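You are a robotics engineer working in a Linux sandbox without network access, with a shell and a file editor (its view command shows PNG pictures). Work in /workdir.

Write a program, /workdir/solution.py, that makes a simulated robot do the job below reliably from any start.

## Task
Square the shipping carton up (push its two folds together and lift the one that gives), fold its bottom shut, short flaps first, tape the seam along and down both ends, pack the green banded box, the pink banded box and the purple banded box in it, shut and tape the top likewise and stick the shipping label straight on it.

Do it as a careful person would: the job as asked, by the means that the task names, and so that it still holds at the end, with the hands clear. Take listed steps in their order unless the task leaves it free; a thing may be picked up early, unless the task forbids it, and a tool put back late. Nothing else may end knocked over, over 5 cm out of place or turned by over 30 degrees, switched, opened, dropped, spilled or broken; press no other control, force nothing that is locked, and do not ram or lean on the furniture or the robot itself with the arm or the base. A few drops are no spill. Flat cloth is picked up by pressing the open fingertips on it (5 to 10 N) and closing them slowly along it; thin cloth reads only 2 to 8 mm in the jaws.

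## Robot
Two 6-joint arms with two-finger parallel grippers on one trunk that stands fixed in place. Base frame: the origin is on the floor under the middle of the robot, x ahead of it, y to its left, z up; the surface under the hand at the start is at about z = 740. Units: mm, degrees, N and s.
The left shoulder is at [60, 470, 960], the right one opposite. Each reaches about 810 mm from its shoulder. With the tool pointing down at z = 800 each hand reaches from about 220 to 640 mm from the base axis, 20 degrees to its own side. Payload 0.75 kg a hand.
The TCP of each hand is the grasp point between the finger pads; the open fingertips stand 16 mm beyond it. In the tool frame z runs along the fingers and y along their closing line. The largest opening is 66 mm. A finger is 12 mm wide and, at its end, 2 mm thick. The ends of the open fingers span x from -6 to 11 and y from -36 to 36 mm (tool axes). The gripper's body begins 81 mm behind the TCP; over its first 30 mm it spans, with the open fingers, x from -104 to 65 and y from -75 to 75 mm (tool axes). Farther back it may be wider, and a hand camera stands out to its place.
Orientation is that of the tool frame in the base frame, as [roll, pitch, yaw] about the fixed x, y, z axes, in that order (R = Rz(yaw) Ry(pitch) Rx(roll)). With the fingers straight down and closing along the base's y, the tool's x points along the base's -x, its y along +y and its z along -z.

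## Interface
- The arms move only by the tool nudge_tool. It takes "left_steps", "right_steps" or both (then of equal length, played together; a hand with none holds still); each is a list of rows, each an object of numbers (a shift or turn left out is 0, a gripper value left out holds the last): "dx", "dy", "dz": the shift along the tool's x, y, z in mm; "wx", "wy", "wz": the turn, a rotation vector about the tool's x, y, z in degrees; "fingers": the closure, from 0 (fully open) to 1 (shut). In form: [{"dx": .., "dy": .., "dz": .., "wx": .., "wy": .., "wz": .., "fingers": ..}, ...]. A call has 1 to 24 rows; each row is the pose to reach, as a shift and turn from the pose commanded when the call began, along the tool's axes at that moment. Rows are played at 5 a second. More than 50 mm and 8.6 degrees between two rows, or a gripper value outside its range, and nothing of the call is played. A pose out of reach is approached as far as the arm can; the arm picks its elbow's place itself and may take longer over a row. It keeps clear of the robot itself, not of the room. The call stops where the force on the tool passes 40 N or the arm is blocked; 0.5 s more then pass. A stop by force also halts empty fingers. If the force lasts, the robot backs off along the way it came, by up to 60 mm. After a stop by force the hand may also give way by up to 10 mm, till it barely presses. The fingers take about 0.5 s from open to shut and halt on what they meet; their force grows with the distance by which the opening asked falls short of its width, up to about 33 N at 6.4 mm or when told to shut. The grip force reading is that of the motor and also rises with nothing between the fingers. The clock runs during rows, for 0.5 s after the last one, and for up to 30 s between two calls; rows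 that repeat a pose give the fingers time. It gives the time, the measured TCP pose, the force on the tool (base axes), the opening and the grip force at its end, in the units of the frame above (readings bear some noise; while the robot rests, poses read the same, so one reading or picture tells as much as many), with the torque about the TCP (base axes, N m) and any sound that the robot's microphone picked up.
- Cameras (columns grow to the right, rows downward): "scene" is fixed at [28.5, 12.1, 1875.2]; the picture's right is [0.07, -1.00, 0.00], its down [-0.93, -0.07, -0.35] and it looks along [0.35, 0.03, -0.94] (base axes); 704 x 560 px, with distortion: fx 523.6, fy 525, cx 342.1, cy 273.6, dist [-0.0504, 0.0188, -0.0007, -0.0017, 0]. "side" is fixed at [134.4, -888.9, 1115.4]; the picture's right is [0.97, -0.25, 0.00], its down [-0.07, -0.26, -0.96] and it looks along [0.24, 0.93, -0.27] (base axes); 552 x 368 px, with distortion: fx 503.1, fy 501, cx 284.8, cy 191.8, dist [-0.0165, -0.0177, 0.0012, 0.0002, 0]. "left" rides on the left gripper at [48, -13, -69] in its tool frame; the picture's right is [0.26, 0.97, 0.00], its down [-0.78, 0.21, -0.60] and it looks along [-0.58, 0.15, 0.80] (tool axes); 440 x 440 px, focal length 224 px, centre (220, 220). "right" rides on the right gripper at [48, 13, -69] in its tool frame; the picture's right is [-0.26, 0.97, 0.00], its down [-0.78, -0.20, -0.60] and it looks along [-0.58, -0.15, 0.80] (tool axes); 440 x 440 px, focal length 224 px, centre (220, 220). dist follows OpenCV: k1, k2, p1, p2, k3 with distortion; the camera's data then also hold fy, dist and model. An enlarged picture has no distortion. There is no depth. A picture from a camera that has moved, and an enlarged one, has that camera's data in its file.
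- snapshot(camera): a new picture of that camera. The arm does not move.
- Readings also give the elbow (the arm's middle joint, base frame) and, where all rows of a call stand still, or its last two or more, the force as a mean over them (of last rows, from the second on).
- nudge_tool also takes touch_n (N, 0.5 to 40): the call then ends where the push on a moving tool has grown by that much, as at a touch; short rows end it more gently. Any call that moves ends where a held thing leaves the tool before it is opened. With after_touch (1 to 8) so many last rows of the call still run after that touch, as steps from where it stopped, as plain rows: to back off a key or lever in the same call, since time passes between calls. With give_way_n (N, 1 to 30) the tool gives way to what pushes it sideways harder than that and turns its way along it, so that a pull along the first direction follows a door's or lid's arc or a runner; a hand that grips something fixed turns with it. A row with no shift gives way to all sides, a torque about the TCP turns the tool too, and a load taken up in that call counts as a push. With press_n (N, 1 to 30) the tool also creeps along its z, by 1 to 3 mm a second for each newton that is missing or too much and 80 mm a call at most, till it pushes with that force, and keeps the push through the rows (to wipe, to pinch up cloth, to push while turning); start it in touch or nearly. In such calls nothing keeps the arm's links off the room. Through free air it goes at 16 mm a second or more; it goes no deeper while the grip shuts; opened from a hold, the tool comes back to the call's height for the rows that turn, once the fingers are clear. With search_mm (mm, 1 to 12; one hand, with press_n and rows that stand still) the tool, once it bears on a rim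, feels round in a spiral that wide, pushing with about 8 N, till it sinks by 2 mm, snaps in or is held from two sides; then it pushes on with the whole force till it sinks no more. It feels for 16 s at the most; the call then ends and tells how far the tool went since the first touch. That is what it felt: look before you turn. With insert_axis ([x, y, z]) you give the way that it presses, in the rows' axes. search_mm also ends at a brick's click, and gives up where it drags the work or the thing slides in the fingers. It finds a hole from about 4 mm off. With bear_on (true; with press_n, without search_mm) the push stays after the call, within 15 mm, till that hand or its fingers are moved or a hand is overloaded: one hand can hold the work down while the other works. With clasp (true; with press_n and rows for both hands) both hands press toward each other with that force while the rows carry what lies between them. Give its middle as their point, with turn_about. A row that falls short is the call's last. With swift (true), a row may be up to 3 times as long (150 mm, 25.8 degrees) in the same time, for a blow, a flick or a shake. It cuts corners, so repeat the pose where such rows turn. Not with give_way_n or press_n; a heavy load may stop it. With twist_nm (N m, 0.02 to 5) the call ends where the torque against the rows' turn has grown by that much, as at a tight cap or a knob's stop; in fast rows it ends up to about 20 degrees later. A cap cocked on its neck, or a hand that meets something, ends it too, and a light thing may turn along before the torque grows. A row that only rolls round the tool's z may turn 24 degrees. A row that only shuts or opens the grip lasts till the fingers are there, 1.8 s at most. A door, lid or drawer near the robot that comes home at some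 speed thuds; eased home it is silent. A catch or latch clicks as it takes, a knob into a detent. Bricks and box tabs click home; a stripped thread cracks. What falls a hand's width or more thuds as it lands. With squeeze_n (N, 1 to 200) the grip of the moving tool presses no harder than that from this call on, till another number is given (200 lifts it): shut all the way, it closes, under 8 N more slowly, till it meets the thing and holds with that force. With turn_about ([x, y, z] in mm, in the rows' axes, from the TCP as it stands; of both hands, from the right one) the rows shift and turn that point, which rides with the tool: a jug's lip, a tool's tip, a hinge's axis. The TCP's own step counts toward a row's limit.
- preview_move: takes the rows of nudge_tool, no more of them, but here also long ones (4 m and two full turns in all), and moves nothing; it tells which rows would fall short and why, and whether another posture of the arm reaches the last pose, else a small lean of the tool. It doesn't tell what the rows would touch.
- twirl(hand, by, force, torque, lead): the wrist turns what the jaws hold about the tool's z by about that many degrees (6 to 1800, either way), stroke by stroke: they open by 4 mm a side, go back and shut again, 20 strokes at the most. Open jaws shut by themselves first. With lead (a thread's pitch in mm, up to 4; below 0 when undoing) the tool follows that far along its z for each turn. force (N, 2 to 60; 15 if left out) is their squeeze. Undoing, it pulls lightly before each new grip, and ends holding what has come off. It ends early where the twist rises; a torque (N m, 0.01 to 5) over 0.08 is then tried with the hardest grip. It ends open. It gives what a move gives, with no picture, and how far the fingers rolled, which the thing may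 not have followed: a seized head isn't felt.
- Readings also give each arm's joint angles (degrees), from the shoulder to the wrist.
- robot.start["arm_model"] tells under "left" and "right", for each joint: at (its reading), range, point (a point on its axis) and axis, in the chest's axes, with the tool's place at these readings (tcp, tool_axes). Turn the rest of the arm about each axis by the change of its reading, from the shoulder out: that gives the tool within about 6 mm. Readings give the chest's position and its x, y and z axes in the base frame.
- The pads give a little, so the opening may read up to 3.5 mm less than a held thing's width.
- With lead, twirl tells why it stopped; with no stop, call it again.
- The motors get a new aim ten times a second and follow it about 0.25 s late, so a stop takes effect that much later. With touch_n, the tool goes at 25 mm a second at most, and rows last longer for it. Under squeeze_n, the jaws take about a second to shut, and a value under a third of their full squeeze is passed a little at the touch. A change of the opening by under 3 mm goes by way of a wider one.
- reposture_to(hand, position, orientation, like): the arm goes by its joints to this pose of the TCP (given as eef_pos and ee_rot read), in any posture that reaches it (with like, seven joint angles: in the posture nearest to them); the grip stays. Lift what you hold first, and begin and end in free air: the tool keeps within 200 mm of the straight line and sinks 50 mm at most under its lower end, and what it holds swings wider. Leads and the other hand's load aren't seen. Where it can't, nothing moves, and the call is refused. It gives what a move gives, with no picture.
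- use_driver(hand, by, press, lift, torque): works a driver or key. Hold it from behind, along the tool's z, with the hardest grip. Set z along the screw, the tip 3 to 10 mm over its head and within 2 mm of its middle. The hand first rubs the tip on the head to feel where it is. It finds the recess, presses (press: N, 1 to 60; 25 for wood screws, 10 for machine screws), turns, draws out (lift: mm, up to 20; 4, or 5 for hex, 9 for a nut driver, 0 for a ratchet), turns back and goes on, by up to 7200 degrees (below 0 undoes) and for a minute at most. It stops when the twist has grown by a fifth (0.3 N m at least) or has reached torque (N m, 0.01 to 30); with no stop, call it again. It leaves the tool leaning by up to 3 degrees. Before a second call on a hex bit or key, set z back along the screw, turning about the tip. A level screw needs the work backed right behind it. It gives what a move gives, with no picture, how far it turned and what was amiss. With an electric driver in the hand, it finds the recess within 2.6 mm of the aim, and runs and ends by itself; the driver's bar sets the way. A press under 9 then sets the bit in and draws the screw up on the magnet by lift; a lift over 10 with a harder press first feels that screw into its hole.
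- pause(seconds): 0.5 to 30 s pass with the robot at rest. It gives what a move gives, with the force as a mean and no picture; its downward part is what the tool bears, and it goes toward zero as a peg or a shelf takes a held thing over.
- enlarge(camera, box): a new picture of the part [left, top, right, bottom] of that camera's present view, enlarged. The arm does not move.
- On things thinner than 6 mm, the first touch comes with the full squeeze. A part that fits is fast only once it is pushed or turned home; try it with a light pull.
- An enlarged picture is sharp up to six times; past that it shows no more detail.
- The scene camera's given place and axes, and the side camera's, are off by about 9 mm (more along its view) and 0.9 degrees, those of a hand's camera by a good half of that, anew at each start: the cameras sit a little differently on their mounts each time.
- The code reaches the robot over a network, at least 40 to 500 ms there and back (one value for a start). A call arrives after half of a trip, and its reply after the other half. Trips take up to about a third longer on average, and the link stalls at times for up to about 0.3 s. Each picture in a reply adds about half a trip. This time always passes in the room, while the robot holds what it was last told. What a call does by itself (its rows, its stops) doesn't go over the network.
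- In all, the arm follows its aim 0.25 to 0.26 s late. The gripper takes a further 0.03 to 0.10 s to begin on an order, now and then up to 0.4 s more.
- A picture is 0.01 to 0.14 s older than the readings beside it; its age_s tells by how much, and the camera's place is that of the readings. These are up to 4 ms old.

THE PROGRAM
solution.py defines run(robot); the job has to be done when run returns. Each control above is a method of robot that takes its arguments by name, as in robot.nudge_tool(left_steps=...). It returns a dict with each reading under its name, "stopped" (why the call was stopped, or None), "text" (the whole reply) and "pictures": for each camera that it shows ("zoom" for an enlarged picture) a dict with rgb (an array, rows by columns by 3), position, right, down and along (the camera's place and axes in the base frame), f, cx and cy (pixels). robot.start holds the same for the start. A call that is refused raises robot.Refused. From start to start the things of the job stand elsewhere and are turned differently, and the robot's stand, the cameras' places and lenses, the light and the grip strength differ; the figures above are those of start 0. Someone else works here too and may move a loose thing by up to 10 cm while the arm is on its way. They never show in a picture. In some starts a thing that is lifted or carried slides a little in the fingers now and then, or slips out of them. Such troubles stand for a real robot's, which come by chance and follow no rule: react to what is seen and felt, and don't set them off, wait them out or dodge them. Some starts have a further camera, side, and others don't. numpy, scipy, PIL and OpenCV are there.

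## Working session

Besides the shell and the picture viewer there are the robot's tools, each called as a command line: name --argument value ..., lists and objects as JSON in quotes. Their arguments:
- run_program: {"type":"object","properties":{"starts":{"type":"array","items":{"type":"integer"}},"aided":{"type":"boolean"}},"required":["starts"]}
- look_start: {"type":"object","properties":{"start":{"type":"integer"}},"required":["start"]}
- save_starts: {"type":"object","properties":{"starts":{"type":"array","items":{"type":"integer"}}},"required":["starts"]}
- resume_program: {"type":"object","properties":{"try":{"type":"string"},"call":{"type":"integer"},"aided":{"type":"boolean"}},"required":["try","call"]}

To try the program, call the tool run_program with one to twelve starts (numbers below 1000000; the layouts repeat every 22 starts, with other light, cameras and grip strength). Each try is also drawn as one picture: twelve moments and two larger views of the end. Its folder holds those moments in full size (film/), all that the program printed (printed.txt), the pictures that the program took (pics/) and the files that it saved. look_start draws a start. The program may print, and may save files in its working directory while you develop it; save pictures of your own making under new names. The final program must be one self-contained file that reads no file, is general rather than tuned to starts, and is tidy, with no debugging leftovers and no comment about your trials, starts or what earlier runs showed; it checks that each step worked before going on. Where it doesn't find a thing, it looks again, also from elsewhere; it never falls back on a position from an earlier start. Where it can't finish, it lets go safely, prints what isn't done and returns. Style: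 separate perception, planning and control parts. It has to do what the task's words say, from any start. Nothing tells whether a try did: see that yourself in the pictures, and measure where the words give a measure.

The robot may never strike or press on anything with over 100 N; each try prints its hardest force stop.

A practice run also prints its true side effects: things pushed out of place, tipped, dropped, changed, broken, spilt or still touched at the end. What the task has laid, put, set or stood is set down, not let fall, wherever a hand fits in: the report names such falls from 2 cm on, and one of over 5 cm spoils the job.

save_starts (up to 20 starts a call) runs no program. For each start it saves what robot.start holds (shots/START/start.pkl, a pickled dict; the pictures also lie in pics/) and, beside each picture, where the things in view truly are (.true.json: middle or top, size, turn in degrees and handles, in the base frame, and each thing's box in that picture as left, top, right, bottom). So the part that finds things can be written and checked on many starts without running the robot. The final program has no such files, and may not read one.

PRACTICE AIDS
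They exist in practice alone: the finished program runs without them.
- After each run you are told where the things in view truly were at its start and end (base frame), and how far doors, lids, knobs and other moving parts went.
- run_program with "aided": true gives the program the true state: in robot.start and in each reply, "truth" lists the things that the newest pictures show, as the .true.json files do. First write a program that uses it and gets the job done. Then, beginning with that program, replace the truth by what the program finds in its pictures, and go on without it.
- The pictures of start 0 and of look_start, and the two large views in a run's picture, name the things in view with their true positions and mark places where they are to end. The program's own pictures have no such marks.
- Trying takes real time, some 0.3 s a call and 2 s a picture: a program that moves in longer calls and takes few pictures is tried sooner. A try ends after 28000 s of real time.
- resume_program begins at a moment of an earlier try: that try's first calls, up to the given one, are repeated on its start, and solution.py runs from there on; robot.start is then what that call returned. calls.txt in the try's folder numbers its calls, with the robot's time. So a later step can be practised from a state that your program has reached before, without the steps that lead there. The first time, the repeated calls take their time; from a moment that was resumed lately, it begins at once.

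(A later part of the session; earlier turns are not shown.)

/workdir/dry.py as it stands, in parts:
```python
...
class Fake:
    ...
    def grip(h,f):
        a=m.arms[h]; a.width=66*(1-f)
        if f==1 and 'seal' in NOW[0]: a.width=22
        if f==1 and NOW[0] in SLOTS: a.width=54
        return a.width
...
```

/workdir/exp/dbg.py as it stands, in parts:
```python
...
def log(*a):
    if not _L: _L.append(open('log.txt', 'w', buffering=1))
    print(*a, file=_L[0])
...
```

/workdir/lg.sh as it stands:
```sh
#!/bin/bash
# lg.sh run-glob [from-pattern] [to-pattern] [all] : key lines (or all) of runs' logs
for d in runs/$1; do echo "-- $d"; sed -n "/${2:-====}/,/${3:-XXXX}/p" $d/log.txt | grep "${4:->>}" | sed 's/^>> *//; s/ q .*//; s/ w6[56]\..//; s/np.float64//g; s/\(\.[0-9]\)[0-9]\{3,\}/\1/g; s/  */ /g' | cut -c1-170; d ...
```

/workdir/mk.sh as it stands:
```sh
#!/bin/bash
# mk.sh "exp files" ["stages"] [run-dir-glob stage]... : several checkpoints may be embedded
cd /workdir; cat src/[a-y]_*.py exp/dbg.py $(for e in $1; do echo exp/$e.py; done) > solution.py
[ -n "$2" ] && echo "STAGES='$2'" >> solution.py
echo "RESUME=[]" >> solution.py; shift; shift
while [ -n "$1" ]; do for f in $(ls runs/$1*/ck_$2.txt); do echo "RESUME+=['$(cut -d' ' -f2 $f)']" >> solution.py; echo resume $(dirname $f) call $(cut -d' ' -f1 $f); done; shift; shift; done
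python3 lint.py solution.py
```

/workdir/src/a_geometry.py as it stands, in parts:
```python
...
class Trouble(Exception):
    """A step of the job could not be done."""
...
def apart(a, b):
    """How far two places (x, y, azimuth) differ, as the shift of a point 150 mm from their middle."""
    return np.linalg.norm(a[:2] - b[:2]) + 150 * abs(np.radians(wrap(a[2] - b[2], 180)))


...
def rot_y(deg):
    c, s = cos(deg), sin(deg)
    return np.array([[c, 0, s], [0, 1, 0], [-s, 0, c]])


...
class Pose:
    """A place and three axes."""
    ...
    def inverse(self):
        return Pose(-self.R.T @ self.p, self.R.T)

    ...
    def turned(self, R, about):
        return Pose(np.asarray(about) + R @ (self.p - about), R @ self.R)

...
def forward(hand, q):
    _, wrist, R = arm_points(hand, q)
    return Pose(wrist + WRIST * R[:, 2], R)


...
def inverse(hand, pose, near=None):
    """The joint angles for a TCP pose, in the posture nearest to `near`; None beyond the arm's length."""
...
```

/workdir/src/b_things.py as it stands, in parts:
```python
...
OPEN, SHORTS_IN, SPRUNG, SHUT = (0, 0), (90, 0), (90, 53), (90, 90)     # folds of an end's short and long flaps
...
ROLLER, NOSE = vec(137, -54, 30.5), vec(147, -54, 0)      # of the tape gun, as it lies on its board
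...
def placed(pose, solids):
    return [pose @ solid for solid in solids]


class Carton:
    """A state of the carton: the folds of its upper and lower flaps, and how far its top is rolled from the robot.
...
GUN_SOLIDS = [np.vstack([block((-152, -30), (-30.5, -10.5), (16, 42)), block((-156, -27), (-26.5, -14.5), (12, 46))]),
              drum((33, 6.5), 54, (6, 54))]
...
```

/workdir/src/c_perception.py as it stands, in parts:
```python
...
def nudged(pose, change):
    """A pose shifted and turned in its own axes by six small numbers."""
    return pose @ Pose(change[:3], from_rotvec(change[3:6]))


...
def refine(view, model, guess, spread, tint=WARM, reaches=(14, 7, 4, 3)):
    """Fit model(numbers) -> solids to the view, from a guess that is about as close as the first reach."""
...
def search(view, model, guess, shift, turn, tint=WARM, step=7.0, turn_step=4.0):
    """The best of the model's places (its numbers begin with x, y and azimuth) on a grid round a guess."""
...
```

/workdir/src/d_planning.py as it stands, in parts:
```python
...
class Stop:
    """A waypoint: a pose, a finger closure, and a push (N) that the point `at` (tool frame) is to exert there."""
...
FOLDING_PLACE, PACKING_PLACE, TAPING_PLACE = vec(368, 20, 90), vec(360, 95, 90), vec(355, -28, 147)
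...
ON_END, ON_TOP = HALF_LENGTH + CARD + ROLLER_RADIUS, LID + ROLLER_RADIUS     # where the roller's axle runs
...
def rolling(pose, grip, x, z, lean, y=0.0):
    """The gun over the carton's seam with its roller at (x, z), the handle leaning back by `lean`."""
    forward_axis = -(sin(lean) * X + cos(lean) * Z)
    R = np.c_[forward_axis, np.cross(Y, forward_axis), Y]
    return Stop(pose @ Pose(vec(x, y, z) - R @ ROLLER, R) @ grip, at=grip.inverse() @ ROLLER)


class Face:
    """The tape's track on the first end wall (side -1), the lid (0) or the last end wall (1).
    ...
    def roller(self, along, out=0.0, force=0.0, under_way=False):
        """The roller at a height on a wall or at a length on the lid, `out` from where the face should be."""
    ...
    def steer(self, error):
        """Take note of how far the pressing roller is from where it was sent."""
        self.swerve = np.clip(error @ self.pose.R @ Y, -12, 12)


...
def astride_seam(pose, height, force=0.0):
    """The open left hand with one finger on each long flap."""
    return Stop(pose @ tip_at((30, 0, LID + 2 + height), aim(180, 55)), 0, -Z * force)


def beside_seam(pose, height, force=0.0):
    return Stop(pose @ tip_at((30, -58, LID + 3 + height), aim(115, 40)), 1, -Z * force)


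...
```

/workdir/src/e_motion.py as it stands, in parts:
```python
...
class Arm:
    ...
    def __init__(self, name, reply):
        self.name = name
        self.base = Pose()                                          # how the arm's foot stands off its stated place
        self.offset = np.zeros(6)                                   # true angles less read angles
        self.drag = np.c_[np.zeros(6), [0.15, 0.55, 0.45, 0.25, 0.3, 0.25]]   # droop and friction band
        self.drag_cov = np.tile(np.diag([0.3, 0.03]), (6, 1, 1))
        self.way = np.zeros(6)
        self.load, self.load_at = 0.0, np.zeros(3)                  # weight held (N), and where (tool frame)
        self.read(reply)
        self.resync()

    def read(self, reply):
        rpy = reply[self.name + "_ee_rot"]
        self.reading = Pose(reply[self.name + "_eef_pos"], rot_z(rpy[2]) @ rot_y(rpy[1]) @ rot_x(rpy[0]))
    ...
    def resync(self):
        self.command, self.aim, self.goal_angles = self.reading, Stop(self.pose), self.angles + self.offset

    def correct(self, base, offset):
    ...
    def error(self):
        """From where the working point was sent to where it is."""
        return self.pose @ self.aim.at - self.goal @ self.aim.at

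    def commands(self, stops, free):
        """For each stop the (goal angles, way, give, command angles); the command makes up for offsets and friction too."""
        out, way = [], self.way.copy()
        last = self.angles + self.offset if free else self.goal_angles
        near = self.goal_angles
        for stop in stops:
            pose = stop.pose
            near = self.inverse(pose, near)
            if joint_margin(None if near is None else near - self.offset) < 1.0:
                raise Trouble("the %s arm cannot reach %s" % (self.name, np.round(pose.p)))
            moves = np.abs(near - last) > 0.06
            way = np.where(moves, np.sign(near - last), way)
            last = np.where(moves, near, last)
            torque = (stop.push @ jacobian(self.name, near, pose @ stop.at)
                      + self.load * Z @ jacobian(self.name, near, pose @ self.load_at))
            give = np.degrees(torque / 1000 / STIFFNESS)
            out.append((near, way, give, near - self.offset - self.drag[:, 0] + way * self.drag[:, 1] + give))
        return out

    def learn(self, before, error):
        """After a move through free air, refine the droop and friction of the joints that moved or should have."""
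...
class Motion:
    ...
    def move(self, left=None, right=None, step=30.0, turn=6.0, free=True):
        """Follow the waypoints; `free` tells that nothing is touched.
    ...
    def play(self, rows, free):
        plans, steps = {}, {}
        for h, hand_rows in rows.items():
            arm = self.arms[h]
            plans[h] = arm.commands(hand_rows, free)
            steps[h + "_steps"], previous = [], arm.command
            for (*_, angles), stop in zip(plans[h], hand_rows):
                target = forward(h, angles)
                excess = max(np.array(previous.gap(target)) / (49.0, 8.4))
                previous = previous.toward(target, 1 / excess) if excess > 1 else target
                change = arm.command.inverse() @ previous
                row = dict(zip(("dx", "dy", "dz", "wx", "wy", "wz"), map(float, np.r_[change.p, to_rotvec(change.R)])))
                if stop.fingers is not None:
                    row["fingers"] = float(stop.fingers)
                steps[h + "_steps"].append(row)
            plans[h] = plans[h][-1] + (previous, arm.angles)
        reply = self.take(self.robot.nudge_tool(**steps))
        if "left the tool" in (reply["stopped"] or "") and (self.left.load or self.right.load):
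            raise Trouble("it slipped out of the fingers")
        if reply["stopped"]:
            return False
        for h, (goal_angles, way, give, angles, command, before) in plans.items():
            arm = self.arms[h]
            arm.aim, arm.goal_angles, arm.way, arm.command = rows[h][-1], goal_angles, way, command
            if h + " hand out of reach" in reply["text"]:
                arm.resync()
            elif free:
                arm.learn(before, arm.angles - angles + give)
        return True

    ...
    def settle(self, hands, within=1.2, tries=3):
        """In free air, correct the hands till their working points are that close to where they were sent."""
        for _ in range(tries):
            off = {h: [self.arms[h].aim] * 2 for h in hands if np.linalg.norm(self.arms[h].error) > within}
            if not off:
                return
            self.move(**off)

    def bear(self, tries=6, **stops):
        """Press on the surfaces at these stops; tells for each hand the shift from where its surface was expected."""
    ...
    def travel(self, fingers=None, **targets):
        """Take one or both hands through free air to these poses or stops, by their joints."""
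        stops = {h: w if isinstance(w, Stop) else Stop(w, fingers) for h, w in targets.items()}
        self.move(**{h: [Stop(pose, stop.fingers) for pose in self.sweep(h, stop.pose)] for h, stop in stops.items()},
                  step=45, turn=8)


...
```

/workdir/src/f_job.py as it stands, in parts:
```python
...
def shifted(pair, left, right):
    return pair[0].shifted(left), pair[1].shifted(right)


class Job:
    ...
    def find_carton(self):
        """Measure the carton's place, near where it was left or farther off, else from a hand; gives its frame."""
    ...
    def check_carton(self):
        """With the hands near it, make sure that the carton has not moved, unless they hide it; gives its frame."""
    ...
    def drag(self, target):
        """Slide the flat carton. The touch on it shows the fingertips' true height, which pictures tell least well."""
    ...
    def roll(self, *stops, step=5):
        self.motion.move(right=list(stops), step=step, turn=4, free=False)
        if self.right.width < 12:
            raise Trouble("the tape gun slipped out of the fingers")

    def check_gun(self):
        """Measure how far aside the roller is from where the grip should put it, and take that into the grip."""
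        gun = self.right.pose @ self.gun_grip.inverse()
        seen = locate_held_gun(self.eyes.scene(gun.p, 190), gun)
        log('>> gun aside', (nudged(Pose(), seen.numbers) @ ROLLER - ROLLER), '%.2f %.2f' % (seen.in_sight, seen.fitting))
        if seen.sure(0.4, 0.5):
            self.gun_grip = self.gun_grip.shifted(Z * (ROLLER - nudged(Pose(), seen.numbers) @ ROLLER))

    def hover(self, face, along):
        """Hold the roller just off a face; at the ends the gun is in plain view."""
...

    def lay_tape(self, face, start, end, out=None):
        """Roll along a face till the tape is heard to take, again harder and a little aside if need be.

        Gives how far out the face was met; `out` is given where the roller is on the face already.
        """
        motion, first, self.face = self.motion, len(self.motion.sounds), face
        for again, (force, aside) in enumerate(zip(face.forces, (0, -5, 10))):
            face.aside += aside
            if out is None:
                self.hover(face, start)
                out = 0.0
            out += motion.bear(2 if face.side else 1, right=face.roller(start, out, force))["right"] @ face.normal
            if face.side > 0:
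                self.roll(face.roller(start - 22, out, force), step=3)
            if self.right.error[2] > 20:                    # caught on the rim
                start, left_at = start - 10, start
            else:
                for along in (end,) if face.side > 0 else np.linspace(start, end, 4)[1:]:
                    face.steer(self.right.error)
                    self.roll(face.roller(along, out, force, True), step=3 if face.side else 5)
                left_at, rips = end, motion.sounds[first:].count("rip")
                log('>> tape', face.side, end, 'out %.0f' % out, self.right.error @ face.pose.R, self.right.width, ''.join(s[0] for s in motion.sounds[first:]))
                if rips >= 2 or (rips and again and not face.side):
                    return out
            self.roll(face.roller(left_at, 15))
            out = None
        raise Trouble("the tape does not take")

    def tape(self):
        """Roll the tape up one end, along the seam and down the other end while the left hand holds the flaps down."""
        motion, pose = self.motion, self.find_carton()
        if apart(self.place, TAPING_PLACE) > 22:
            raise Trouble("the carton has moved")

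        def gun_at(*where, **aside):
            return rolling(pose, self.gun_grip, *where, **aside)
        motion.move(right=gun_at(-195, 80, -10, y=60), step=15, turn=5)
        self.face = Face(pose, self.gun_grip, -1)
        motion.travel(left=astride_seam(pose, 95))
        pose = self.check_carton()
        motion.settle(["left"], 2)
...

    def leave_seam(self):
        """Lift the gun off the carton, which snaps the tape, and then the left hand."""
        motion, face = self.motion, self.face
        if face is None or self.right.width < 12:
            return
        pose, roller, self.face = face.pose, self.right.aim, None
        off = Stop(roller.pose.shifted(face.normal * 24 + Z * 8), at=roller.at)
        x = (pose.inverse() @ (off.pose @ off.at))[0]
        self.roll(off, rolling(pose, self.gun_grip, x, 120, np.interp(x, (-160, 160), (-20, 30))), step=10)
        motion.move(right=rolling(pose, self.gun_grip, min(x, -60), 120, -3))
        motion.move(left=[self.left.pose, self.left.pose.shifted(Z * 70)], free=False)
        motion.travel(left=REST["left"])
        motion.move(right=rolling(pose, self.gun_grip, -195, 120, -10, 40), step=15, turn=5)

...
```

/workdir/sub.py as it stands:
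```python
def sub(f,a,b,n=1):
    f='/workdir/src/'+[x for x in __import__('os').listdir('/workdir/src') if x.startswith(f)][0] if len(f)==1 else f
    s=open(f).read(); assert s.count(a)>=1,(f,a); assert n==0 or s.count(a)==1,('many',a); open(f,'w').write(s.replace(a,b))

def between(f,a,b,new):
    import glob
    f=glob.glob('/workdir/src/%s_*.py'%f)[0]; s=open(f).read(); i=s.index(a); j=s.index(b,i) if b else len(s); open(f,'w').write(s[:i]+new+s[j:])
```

```bash
cd /workdir && ./lg.sh '073_start83' '==== pink' '==== purple' '.' | head -48 | cut -c1-140; python3 - <<'E'
import re,glob,numpy as np
for f in sorted(glob.glob('/workdir/runs/07[23]*/log.txt')):
    L=open(f).read().split('\n'); o=[]
    for i,l in enumerate(L):
        if l.startswith('>> tape -1 58'):
            R=[x for x in L[i:i+12] if ' r tip' in x][:4]
            m=re.search(r'err (\S+) (\S+) (\S+)',R[2]); e=np.array(m.groups(),float); o.append('%.0f,%.0f,%.0f'%(e@[-.85,.53,0],e@[-.53,-.85,0],e[2]))
    print(*o,end=' | ')
E
```

```text
-- runs/073_start83
==== pink #305 t652
#306 true [356.1 93.3 806.2] az 88.5 up [ 0 0 100] th 89 leB=91
seen [360.9 94.3 88.4 88.7] 1.00 0.99
 #307 t656 l tip 514 415 901 err 1.3 4.2 2.9 r0.3 F -9 2 1
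homed [495.5 411.3 10.1] [492.2 410.9 10.4] 0.71 0.94
 #309 t658 l tip 510 414 866 err -0.2 0.6 0.0 r0.2 F 2 0 4
 #310 t659 l tip 510 414 831 err 0.6 -0.2 0.3 r0.1 F 1 -1 5
box width 54.4 33.3
SETBACK it slipped out of the fingers
 #313 t666 l tip 504 411 1094 err -1.2 -2.2 -3.0 r0.5 F -11 2 -7 w0.1
 #313 t666 r tip 313 -334 1104 err -0.4 0.4 1.8 r0.7 F 2 1 -5 w0.1
 #314 t668 l tip 320 320 1080 err -2.0 -0.3 -0.6 r1.0 F 7 -3 5 w0.1
 #314 t668 r tip 320 -320 1080 err 3.2 -1.6 -1.1 r1.5 F 0 -1 4 w0.1
#315 true [356.1 93.3 806.2] az 88.5 up [ 0 0 100] th 89 leB=91
seen [360.9 94.2 88.4 88.7] 1.00 0.99
 #316 t671 l tip 510 414 901 err 0.1 1.8 -2.7 r0.2 F -9 2 1
homed [492.2 410.9 10.4] [516.2 414.4 5.8] 0.86 0.93
 #318 t674 l tip 535 416 901 err -0.2 -3.0 -0.0 r0.4 F -11 1 -1
homed [516.2 414.4 5.8] [515.8 414.3 5.7] 0.78 0.97
 #320 t676 l tip 534 416 866 err 0.2 1.1 -0.2 r0.4 F 1 0 4
 #321 t678 l tip 534 416 831 err 0.8 -0.4 -0.4 r0.5 F 3 -1 4
box width 54.5 32.9
 #323 t681 l tip 534 416 966 err -1.1 0.3 -5.6 r0.6 F 3 0 -10 w54.5
#324 true [356.1 93.2 806.3] az 88.5 up [ 0 0 100] th 89 leB=91
seen [360.8 94.3 88.4 88.7] 1.00 0.99
 #325 t685 l tip 368 164 1076 err -1.7 1.8 -1.9 r0.8 F -5 8 -6 w54.5
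#326 true [356.2 93.4 806.2] az 88.5 up [ 0 0 100] th 89 leB=91
check [360.9 94.6 88.3 88.7] 0.54 0.96
held [-0.6 -0.1 -0.8 0.3 0.2] 0.46 0.91
 #328 t686 l tip 368 164 1073 err -1.1 -0.8 -0.5 r0.5 F -7 8 -8 w54.5
 #329 t689 l tip 375 164 1009 err 0.7 0.3 1.1 r0.3 F -7 8 -7 w54.5
held [ 0.2 0. 0. -0.3 0.2] 0.44 0.93
 #331 t691 l tip 381 163 969 err 2.1 1.6 0.6 r0.9 F -9 9 -5 w54.5
down 135 [2.1 1.6 0.6]
held [ 0. -0. -0.1 0.2 -0.3] 0.44 0.91
 #333 t694 l tip 381 155 920 err 2.7 3.5 -2.8 r0.7 F -1 0 1 w54.5
down 85 [ 2.7 3.5 -2.8]
held [ 0. -0.1 -0.2 0.1 -0. ] 0.45 0.96
 #335 t696 l tip 381 155 847 err 3.7 3.2 -1.1 r0.6 F 1 -1 2 w54.5
down 12 [ 3.7 3.2 -1.1]
held [ 0.1 -0.1 -0. -0. 0. ] 0.45 0.91
 #337 t698 l tip 381 155 832 err 3.4 3.8 3.3 r0.8 F -3 1 14 w54.5
 #339 t703 l tip 372 148 980 err 1.8 0.2 -4.5 r0.6 F 2 -2 -6
 #340 t706 l tip 320 320 1080 err -2.2 0.6 2.4 r1.3 F 6 -4 5
#341 true [355.4 94.1 806.2] az 88.7 up [ 0 0 100] th 89 leB=90
seen [360.4 94.7 88.6 88.7] 1.00 0.97
#342 true [355.4 94.1 806.2] az 88.7 up [ 0 0 100] th 89 leB=90
1,-0,-1 -3,2,3 -1,3,9 | -1,3,7 -2,1,1 | -1,1,1 -5,4,6 | -4,3,2 -3,3,0 | -2,1,1 -1,0,2 | -3,0,1 1,1,1 | -3,3,7 -3,2,7 | -1,4,2 -3,1,2 | -2,4,7 0,1,2 | -3,3,0 -1,2,6 | -2,5,11 -4,3,6 | -3,1,2 -1,1,1 | -2,4,-1 -17,10,-10 2,6,4 | -2,2,5 -2,1,-4 | -3,0,2 -7,1,1 -2,2,0 | -2,0,-2 -3,2,2 | 
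```

```bash
cd /workdir && cat > tmp/ed74.py <<'E'
from sub import sub, between
sub('e','''        self.read(reply)
        self.resync()

''','''        self.read(reply)
        self.resync()
        self.in_step = True                                         # whether the robot's command is known exactly

''')
sub('e','''        self.command, self.aim, self.goal_angles = self.reading, Stop(self.pose), self.angles + self.offset
''','''        """After a stop the robot's command is about where the arm is."""
        self.command, self.aim, self.goal_angles = self.reading, Stop(self.pose), self.angles + self.offset
        self.in_step = False
''')
sub('e','''            elif free:
                arm.learn(before, arm.angles - angles + give)
''','''            elif free and arm.in_step:
                arm.learn(before, arm.angles - angles + give)
            elif free:                                      # where the arm has come to rest tells what its command is
                arm.command, arm.in_step = forward(h, arm.angles + arm.allowance(way) + give), True
''')
sub('e','near - self.offset - self.drag[:, 0] + way * self.drag[:, 1] + give))','near - self.offset + self.allowance(way) + give))')
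sub('e','''    def commands(self, stops, free):''','''    def allowance(self, way):
        """How far the joints' commands must lie beyond where they are to rest, coming this way."""
        return way * self.drag[:, 1] - self.drag[:, 0]

    def commands(self, stops, free):''')
sub('f','''        """Measure how far aside the roller is from where the grip should put it, and take that into the grip."""''','''        """Measure how the gun has turned between the pads and how far aside it is, and take that into the grip."""''')
sub('f','''            self.gun_grip = self.gun_grip.shifted(Z * (ROLLER - nudged(Pose(), seen.numbers) @ ROLLER))
''','''            turned = Pose().turned(rot_y(seen.numbers[4]), self.gun_grip.p)
            aside = Z * (nudged(Pose(), seen.numbers) @ ROLLER - turned @ ROLLER)
            self.gun_grip = turned.shifted(aside).inverse() @ self.gun_grip
''')
sub('f',"(nudged(Pose(), seen.numbers) @ ROLLER - ROLLER), '%.2f","(nudged(Pose(), seen.numbers) @ ROLLER - ROLLER)[2], seen.numbers[4], '%.2f")
between('f','''    def lay_tape(self, face''','''    def leave_seam(''','''    def lay_tape(self, face, start, end, out=None):
        """Roll along a face till the tape is heard to take, again harder and a little aside if need be.

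        Gives how far out the face was met; `out` is given where the roller is on the face already.
        """
        motion, first, self.face = self.motion, len(self.motion.sounds), face
        for again, (force, aside) in enumerate(zip(face.forces, (0, -5, 10))):
            face.aside += aside
            if out is None:
                self.hover(face, start)
                out = 0.0
            out += motion.bear(2 if face.side else 1, right=face.roller(start, out, force))["right"] @ face.normal
            if face.side > 0:
                self.roll(face.roller(start - 22, out, force), step=3)
            if out < -18 or self.right.error[2] > 20:       # it went past the rim, or is caught on it
                log('>> NOTE missed', face.side, out, self.right.error)
                start, left_at = start + np.copysign(10 if face.side else 5, end - start), start
            else:
                for along in (end,) if face.side > 0 else np.linspace(start, end, 4)[1:]:
                    face.steer(self.right.error)
                    self.roll(face.roller(along, out, force, True), step=3 if face.side else 5)
                left_at, rips = end, motion.sounds[first:].count("rip")
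                log('>> tape', face.side, end, 'out %.0f' % out, self.right.error @ face.pose.R, self.right.width, ''.join(s[0] for s in motion.sounds[first:]))
                if rips >= 2 or (rips and again and not face.side):
                    return out
            self.roll(face.roller(left_at, 15))
            out = None
        raise Trouble("the tape does not take")

    def tape(self):
        """Roll the tape up one end, along the seam and down the other end while the left hand holds the flaps down."""
        motion, pose = self.motion, self.find_carton()
        if apart(self.place, TAPING_PLACE) > 22:
            raise Trouble("the carton has moved")

        def gun_at(*where, **aside):
            return rolling(pose, self.gun_grip, *where, **aside)
        motion.move(right=gun_at(-195, 80, -10, y=60), step=15, turn=5)
        self.face = Face(pose, self.gun_grip, -1)
        motion.travel(left=astride_seam(pose, 95))
        pose = self.check_carton()
        motion.settle(["left"], 2)
        motion.move(left=[astride_seam(pose, 32, 3), astride_seam(pose, 3, 8)], step=8, free=False)
        top = motion.bear(left=astride_seam(pose, 0, 18))["left"][2]
        log('>> top', top)
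        if top > 15:
            raise Trouble("the flaps do not lie flat")
        first = Face(pose, self.gun_grip, -1)
        motion.move(right=[gun_at(-165, 40, -30), first.roller(13, 15)], step=15, turn=5)
        self.lay_tape(first, 13, 58)
        lid, last = Face(pose, self.gun_grip, 0), Face(pose, self.gun_grip, 1)
        self.roll(first.roller(62, 2), gun_at(-136, 83, -45), step=4)
        motion.move(right=lid.roller(-104, 12), step=4, turn=4)
        motion.settle(["right"], 4, 2)
        log('>> over lid', self.right.error @ pose.R)
        out = motion.bear(1, right=lid.roller(-104, 2, lid.forces[0]))["right"][2] + 2
        out = self.lay_tape(lid, -104, -55, out)
        self.carton = Carton(SHUT, self.carton.lower)
        motion.move(left=[astride_seam(pose, top), astride_seam(pose, 40), beside_seam(pose, 31)], free=False)
        motion.bear(left=beside_seam(pose, top, 18))
        for start, end in ((-55, 0), (0, 56), (56, 112)):
            out = self.lay_tape(lid, start, end, out)
        self.roll(lid.roller(116, out + 2), gun_at(126, ON_TOP + out + 4, 45), gun_at(146, ON_TOP + out, 62),
                  last.roller(62, 15))
        self.lay_tape(last, 49, 8)

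''')
E
cat sub.py; PYTHONPATH=. python3 tmp/ed74.py; grep -n "def turned" -A4 src/a_geometry.py; grep -n "def lay_tape\|def leave_seam" src/f_job.py
```

```text
def sub(f,a,b,n=1):
    f='/workdir/src/'+[x for x in __import__('os').listdir('/workdir/src') if x.startswith(f)][0] if len(f)==1 else f
    s=open(f).read(); assert s.count(a)>=1,(f,a); assert n==0 or s.count(a)==1,('many',a); open(f,'w').write(s.replace(a,b))

def between(f,a,b,new):
    import glob
    f=glob.glob('/workdir/src/%s_*.py'%f)[0]; s=open(f).read(); i=s.index(a); j=s.index(b,i) if b else len(s); open(f,'w').write(s[:i]+new+s[j:])
104:    def turned(self, R, about):
105-        return Pose(np.asarray(about) + R @ (self.p - about), R @ self.R)
106-
107-    def toward(self, other, t):
108-        return Pose(self.p + (other.p - self.p) * t, self.R @ from_rotvec(to_rotvec(self.R.T @ other.R) * t))
512:    def lay_tape(self, face, start, end, out=None):
578:    def leave_seam(self):
```

View /workdir/tmp/v.png

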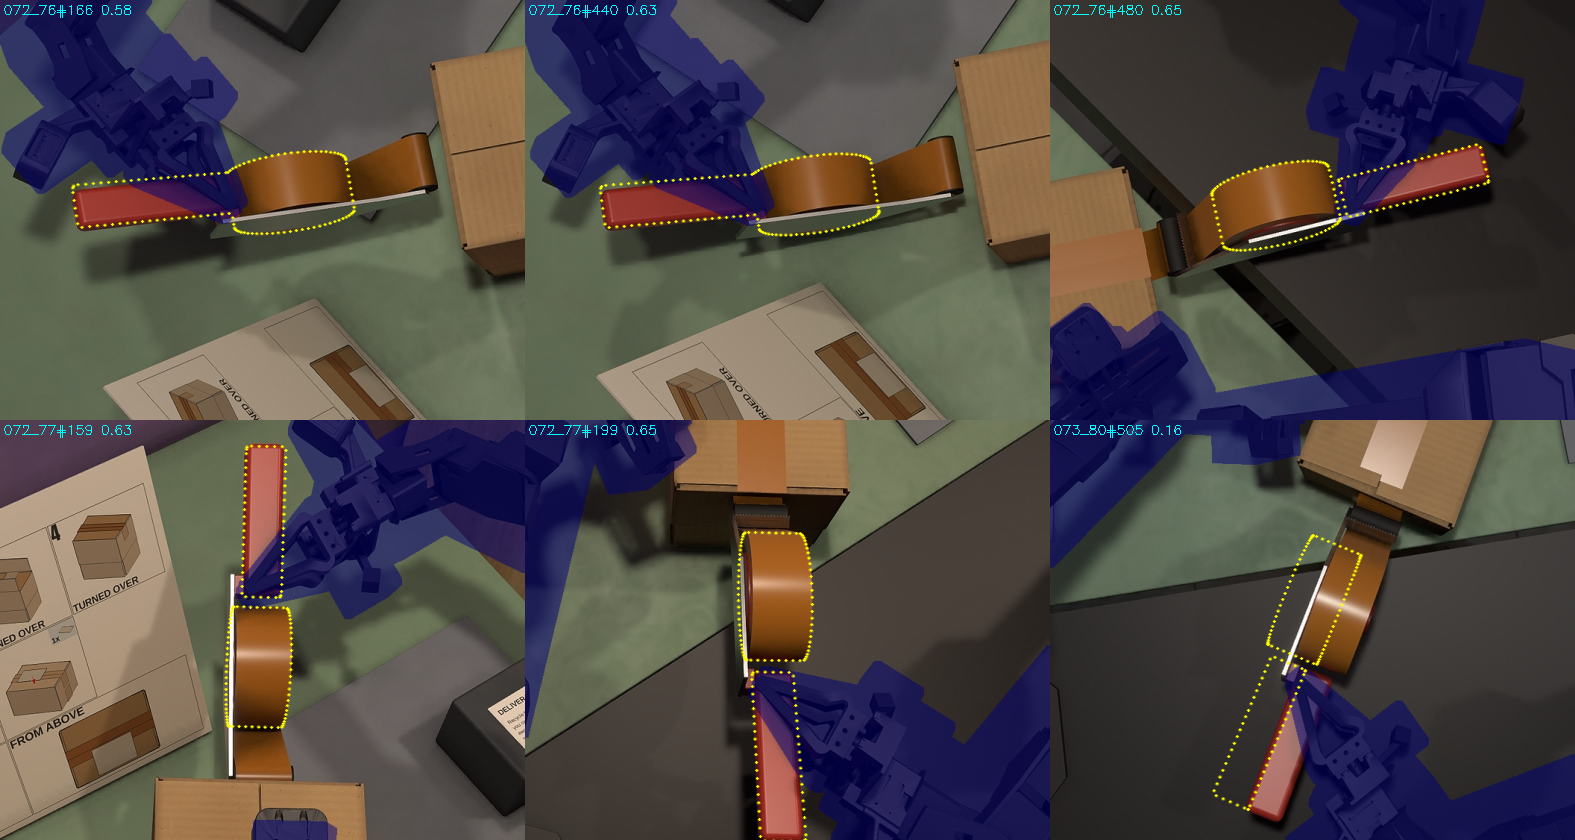

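```bash
cd /workdir && cat > tmp/ed75.py <<'E'
from sub import sub, between
sub('c','''    return refine(view, lambda x: placed(nudged(frame, x), GUN_SOLIDS), np.zeros(6), (6, 3, 10, 0.5, 3, 1.5))
''','''    fits = [refine(view, lambda x: placed(nudged(frame, x), GUN_SOLIDS), np.r_[Z * aside, 0, 0, 0], (6, 3, 10, 0.5, 3, 1.5))
            for aside in (0, 16, -16)]
    return max(fits, key=lambda seen: round(seen.fitting * 5))
''')
E
PYTHONPATH=. python3 tmp/ed75.py; cat >> tmp/t14.py <<'E'
  for s,x in zip(S,o):
    if abs(x[2]-x[5])>5 or x[6]<.55: print(s[0]['name'],s[1],x.round(1),x[6].round(2))
E
python3 tmp/t14.py
```

```text
air-1 33 34
   centre true sd 3.7 mean 4.7; resid mean 2.6 sd 3.0 max 9.9
   rot true sd 1.7 mean -0.0; resid mean 0.1 sd 0.7 max 2.0
   roller true sd 5.2 mean 4.7; resid mean 2.8 sd 3.2 max 9.1
air1 31 31
   centre true sd 4.3 mean 1.5; resid mean -0.7 sd 2.3 max 6.3
   rot true sd 0.9 mean 0.8; resid mean 0.5 sd 0.5 max 1.7
   roller true sd 4.5 mean 3.4; resid mean 0.3 sd 2.0 max 5.2
072_73#488 air1 [ 2.7  0.8  4.5 -1.9  0.5 -0.7  0.8] 0.8
072_74#162 air-1 [ 9.5 -0.   9.4  3.3  0.1  3.6  0.8] 0.78
072_76#166 air-1 [5.3 1.7 9.4 3.  0.  3.2 0.6] 0.58
072_77#159 air-1 [ 7.4  1.1 10.1  1.   0.3  1.8  0.6] 0.63
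072_79#161 air-1 [ 4.9  1.   7.3 -1.1  0.9  1.2  0.8] 0.82
073_59#159 air-1 [ 4.6  1.4  7.8 -0.2  1.   2.   0.9] 0.85
073_80#158 air-1 [  5.7  -4.   -3.7  -0.7  -4.1 -10.4   0.7] 0.71
073_82#150 air-1 [ 5.2 -0.2  4.7  7.   1.8 11.3  0.5] 0.54
073_82#413 air-1 [ -1.3  -4.7 -12.2   5.7  -2.4  -0.1   0.4] 0.4
073_84#180 air-1 [14.5  0.1 14.7  4.6  0.5  5.7  0.7] 0.73
073_85#157 air-1 [ 9.8 -0.4  8.8  0.8 -0.3  0.1  0.6] 0.64
073_85#200 air1 [-1.8  1.   0.5  2.1 -0.7  0.6  0.5] 0.52
```

```bash
cd /workdir && sed -i 's/if seen.sure(0.4, 0.5):/if seen.sure(0.4):/' src/f_job.py && ./mk.sh g2
```

```text
(no output)
```

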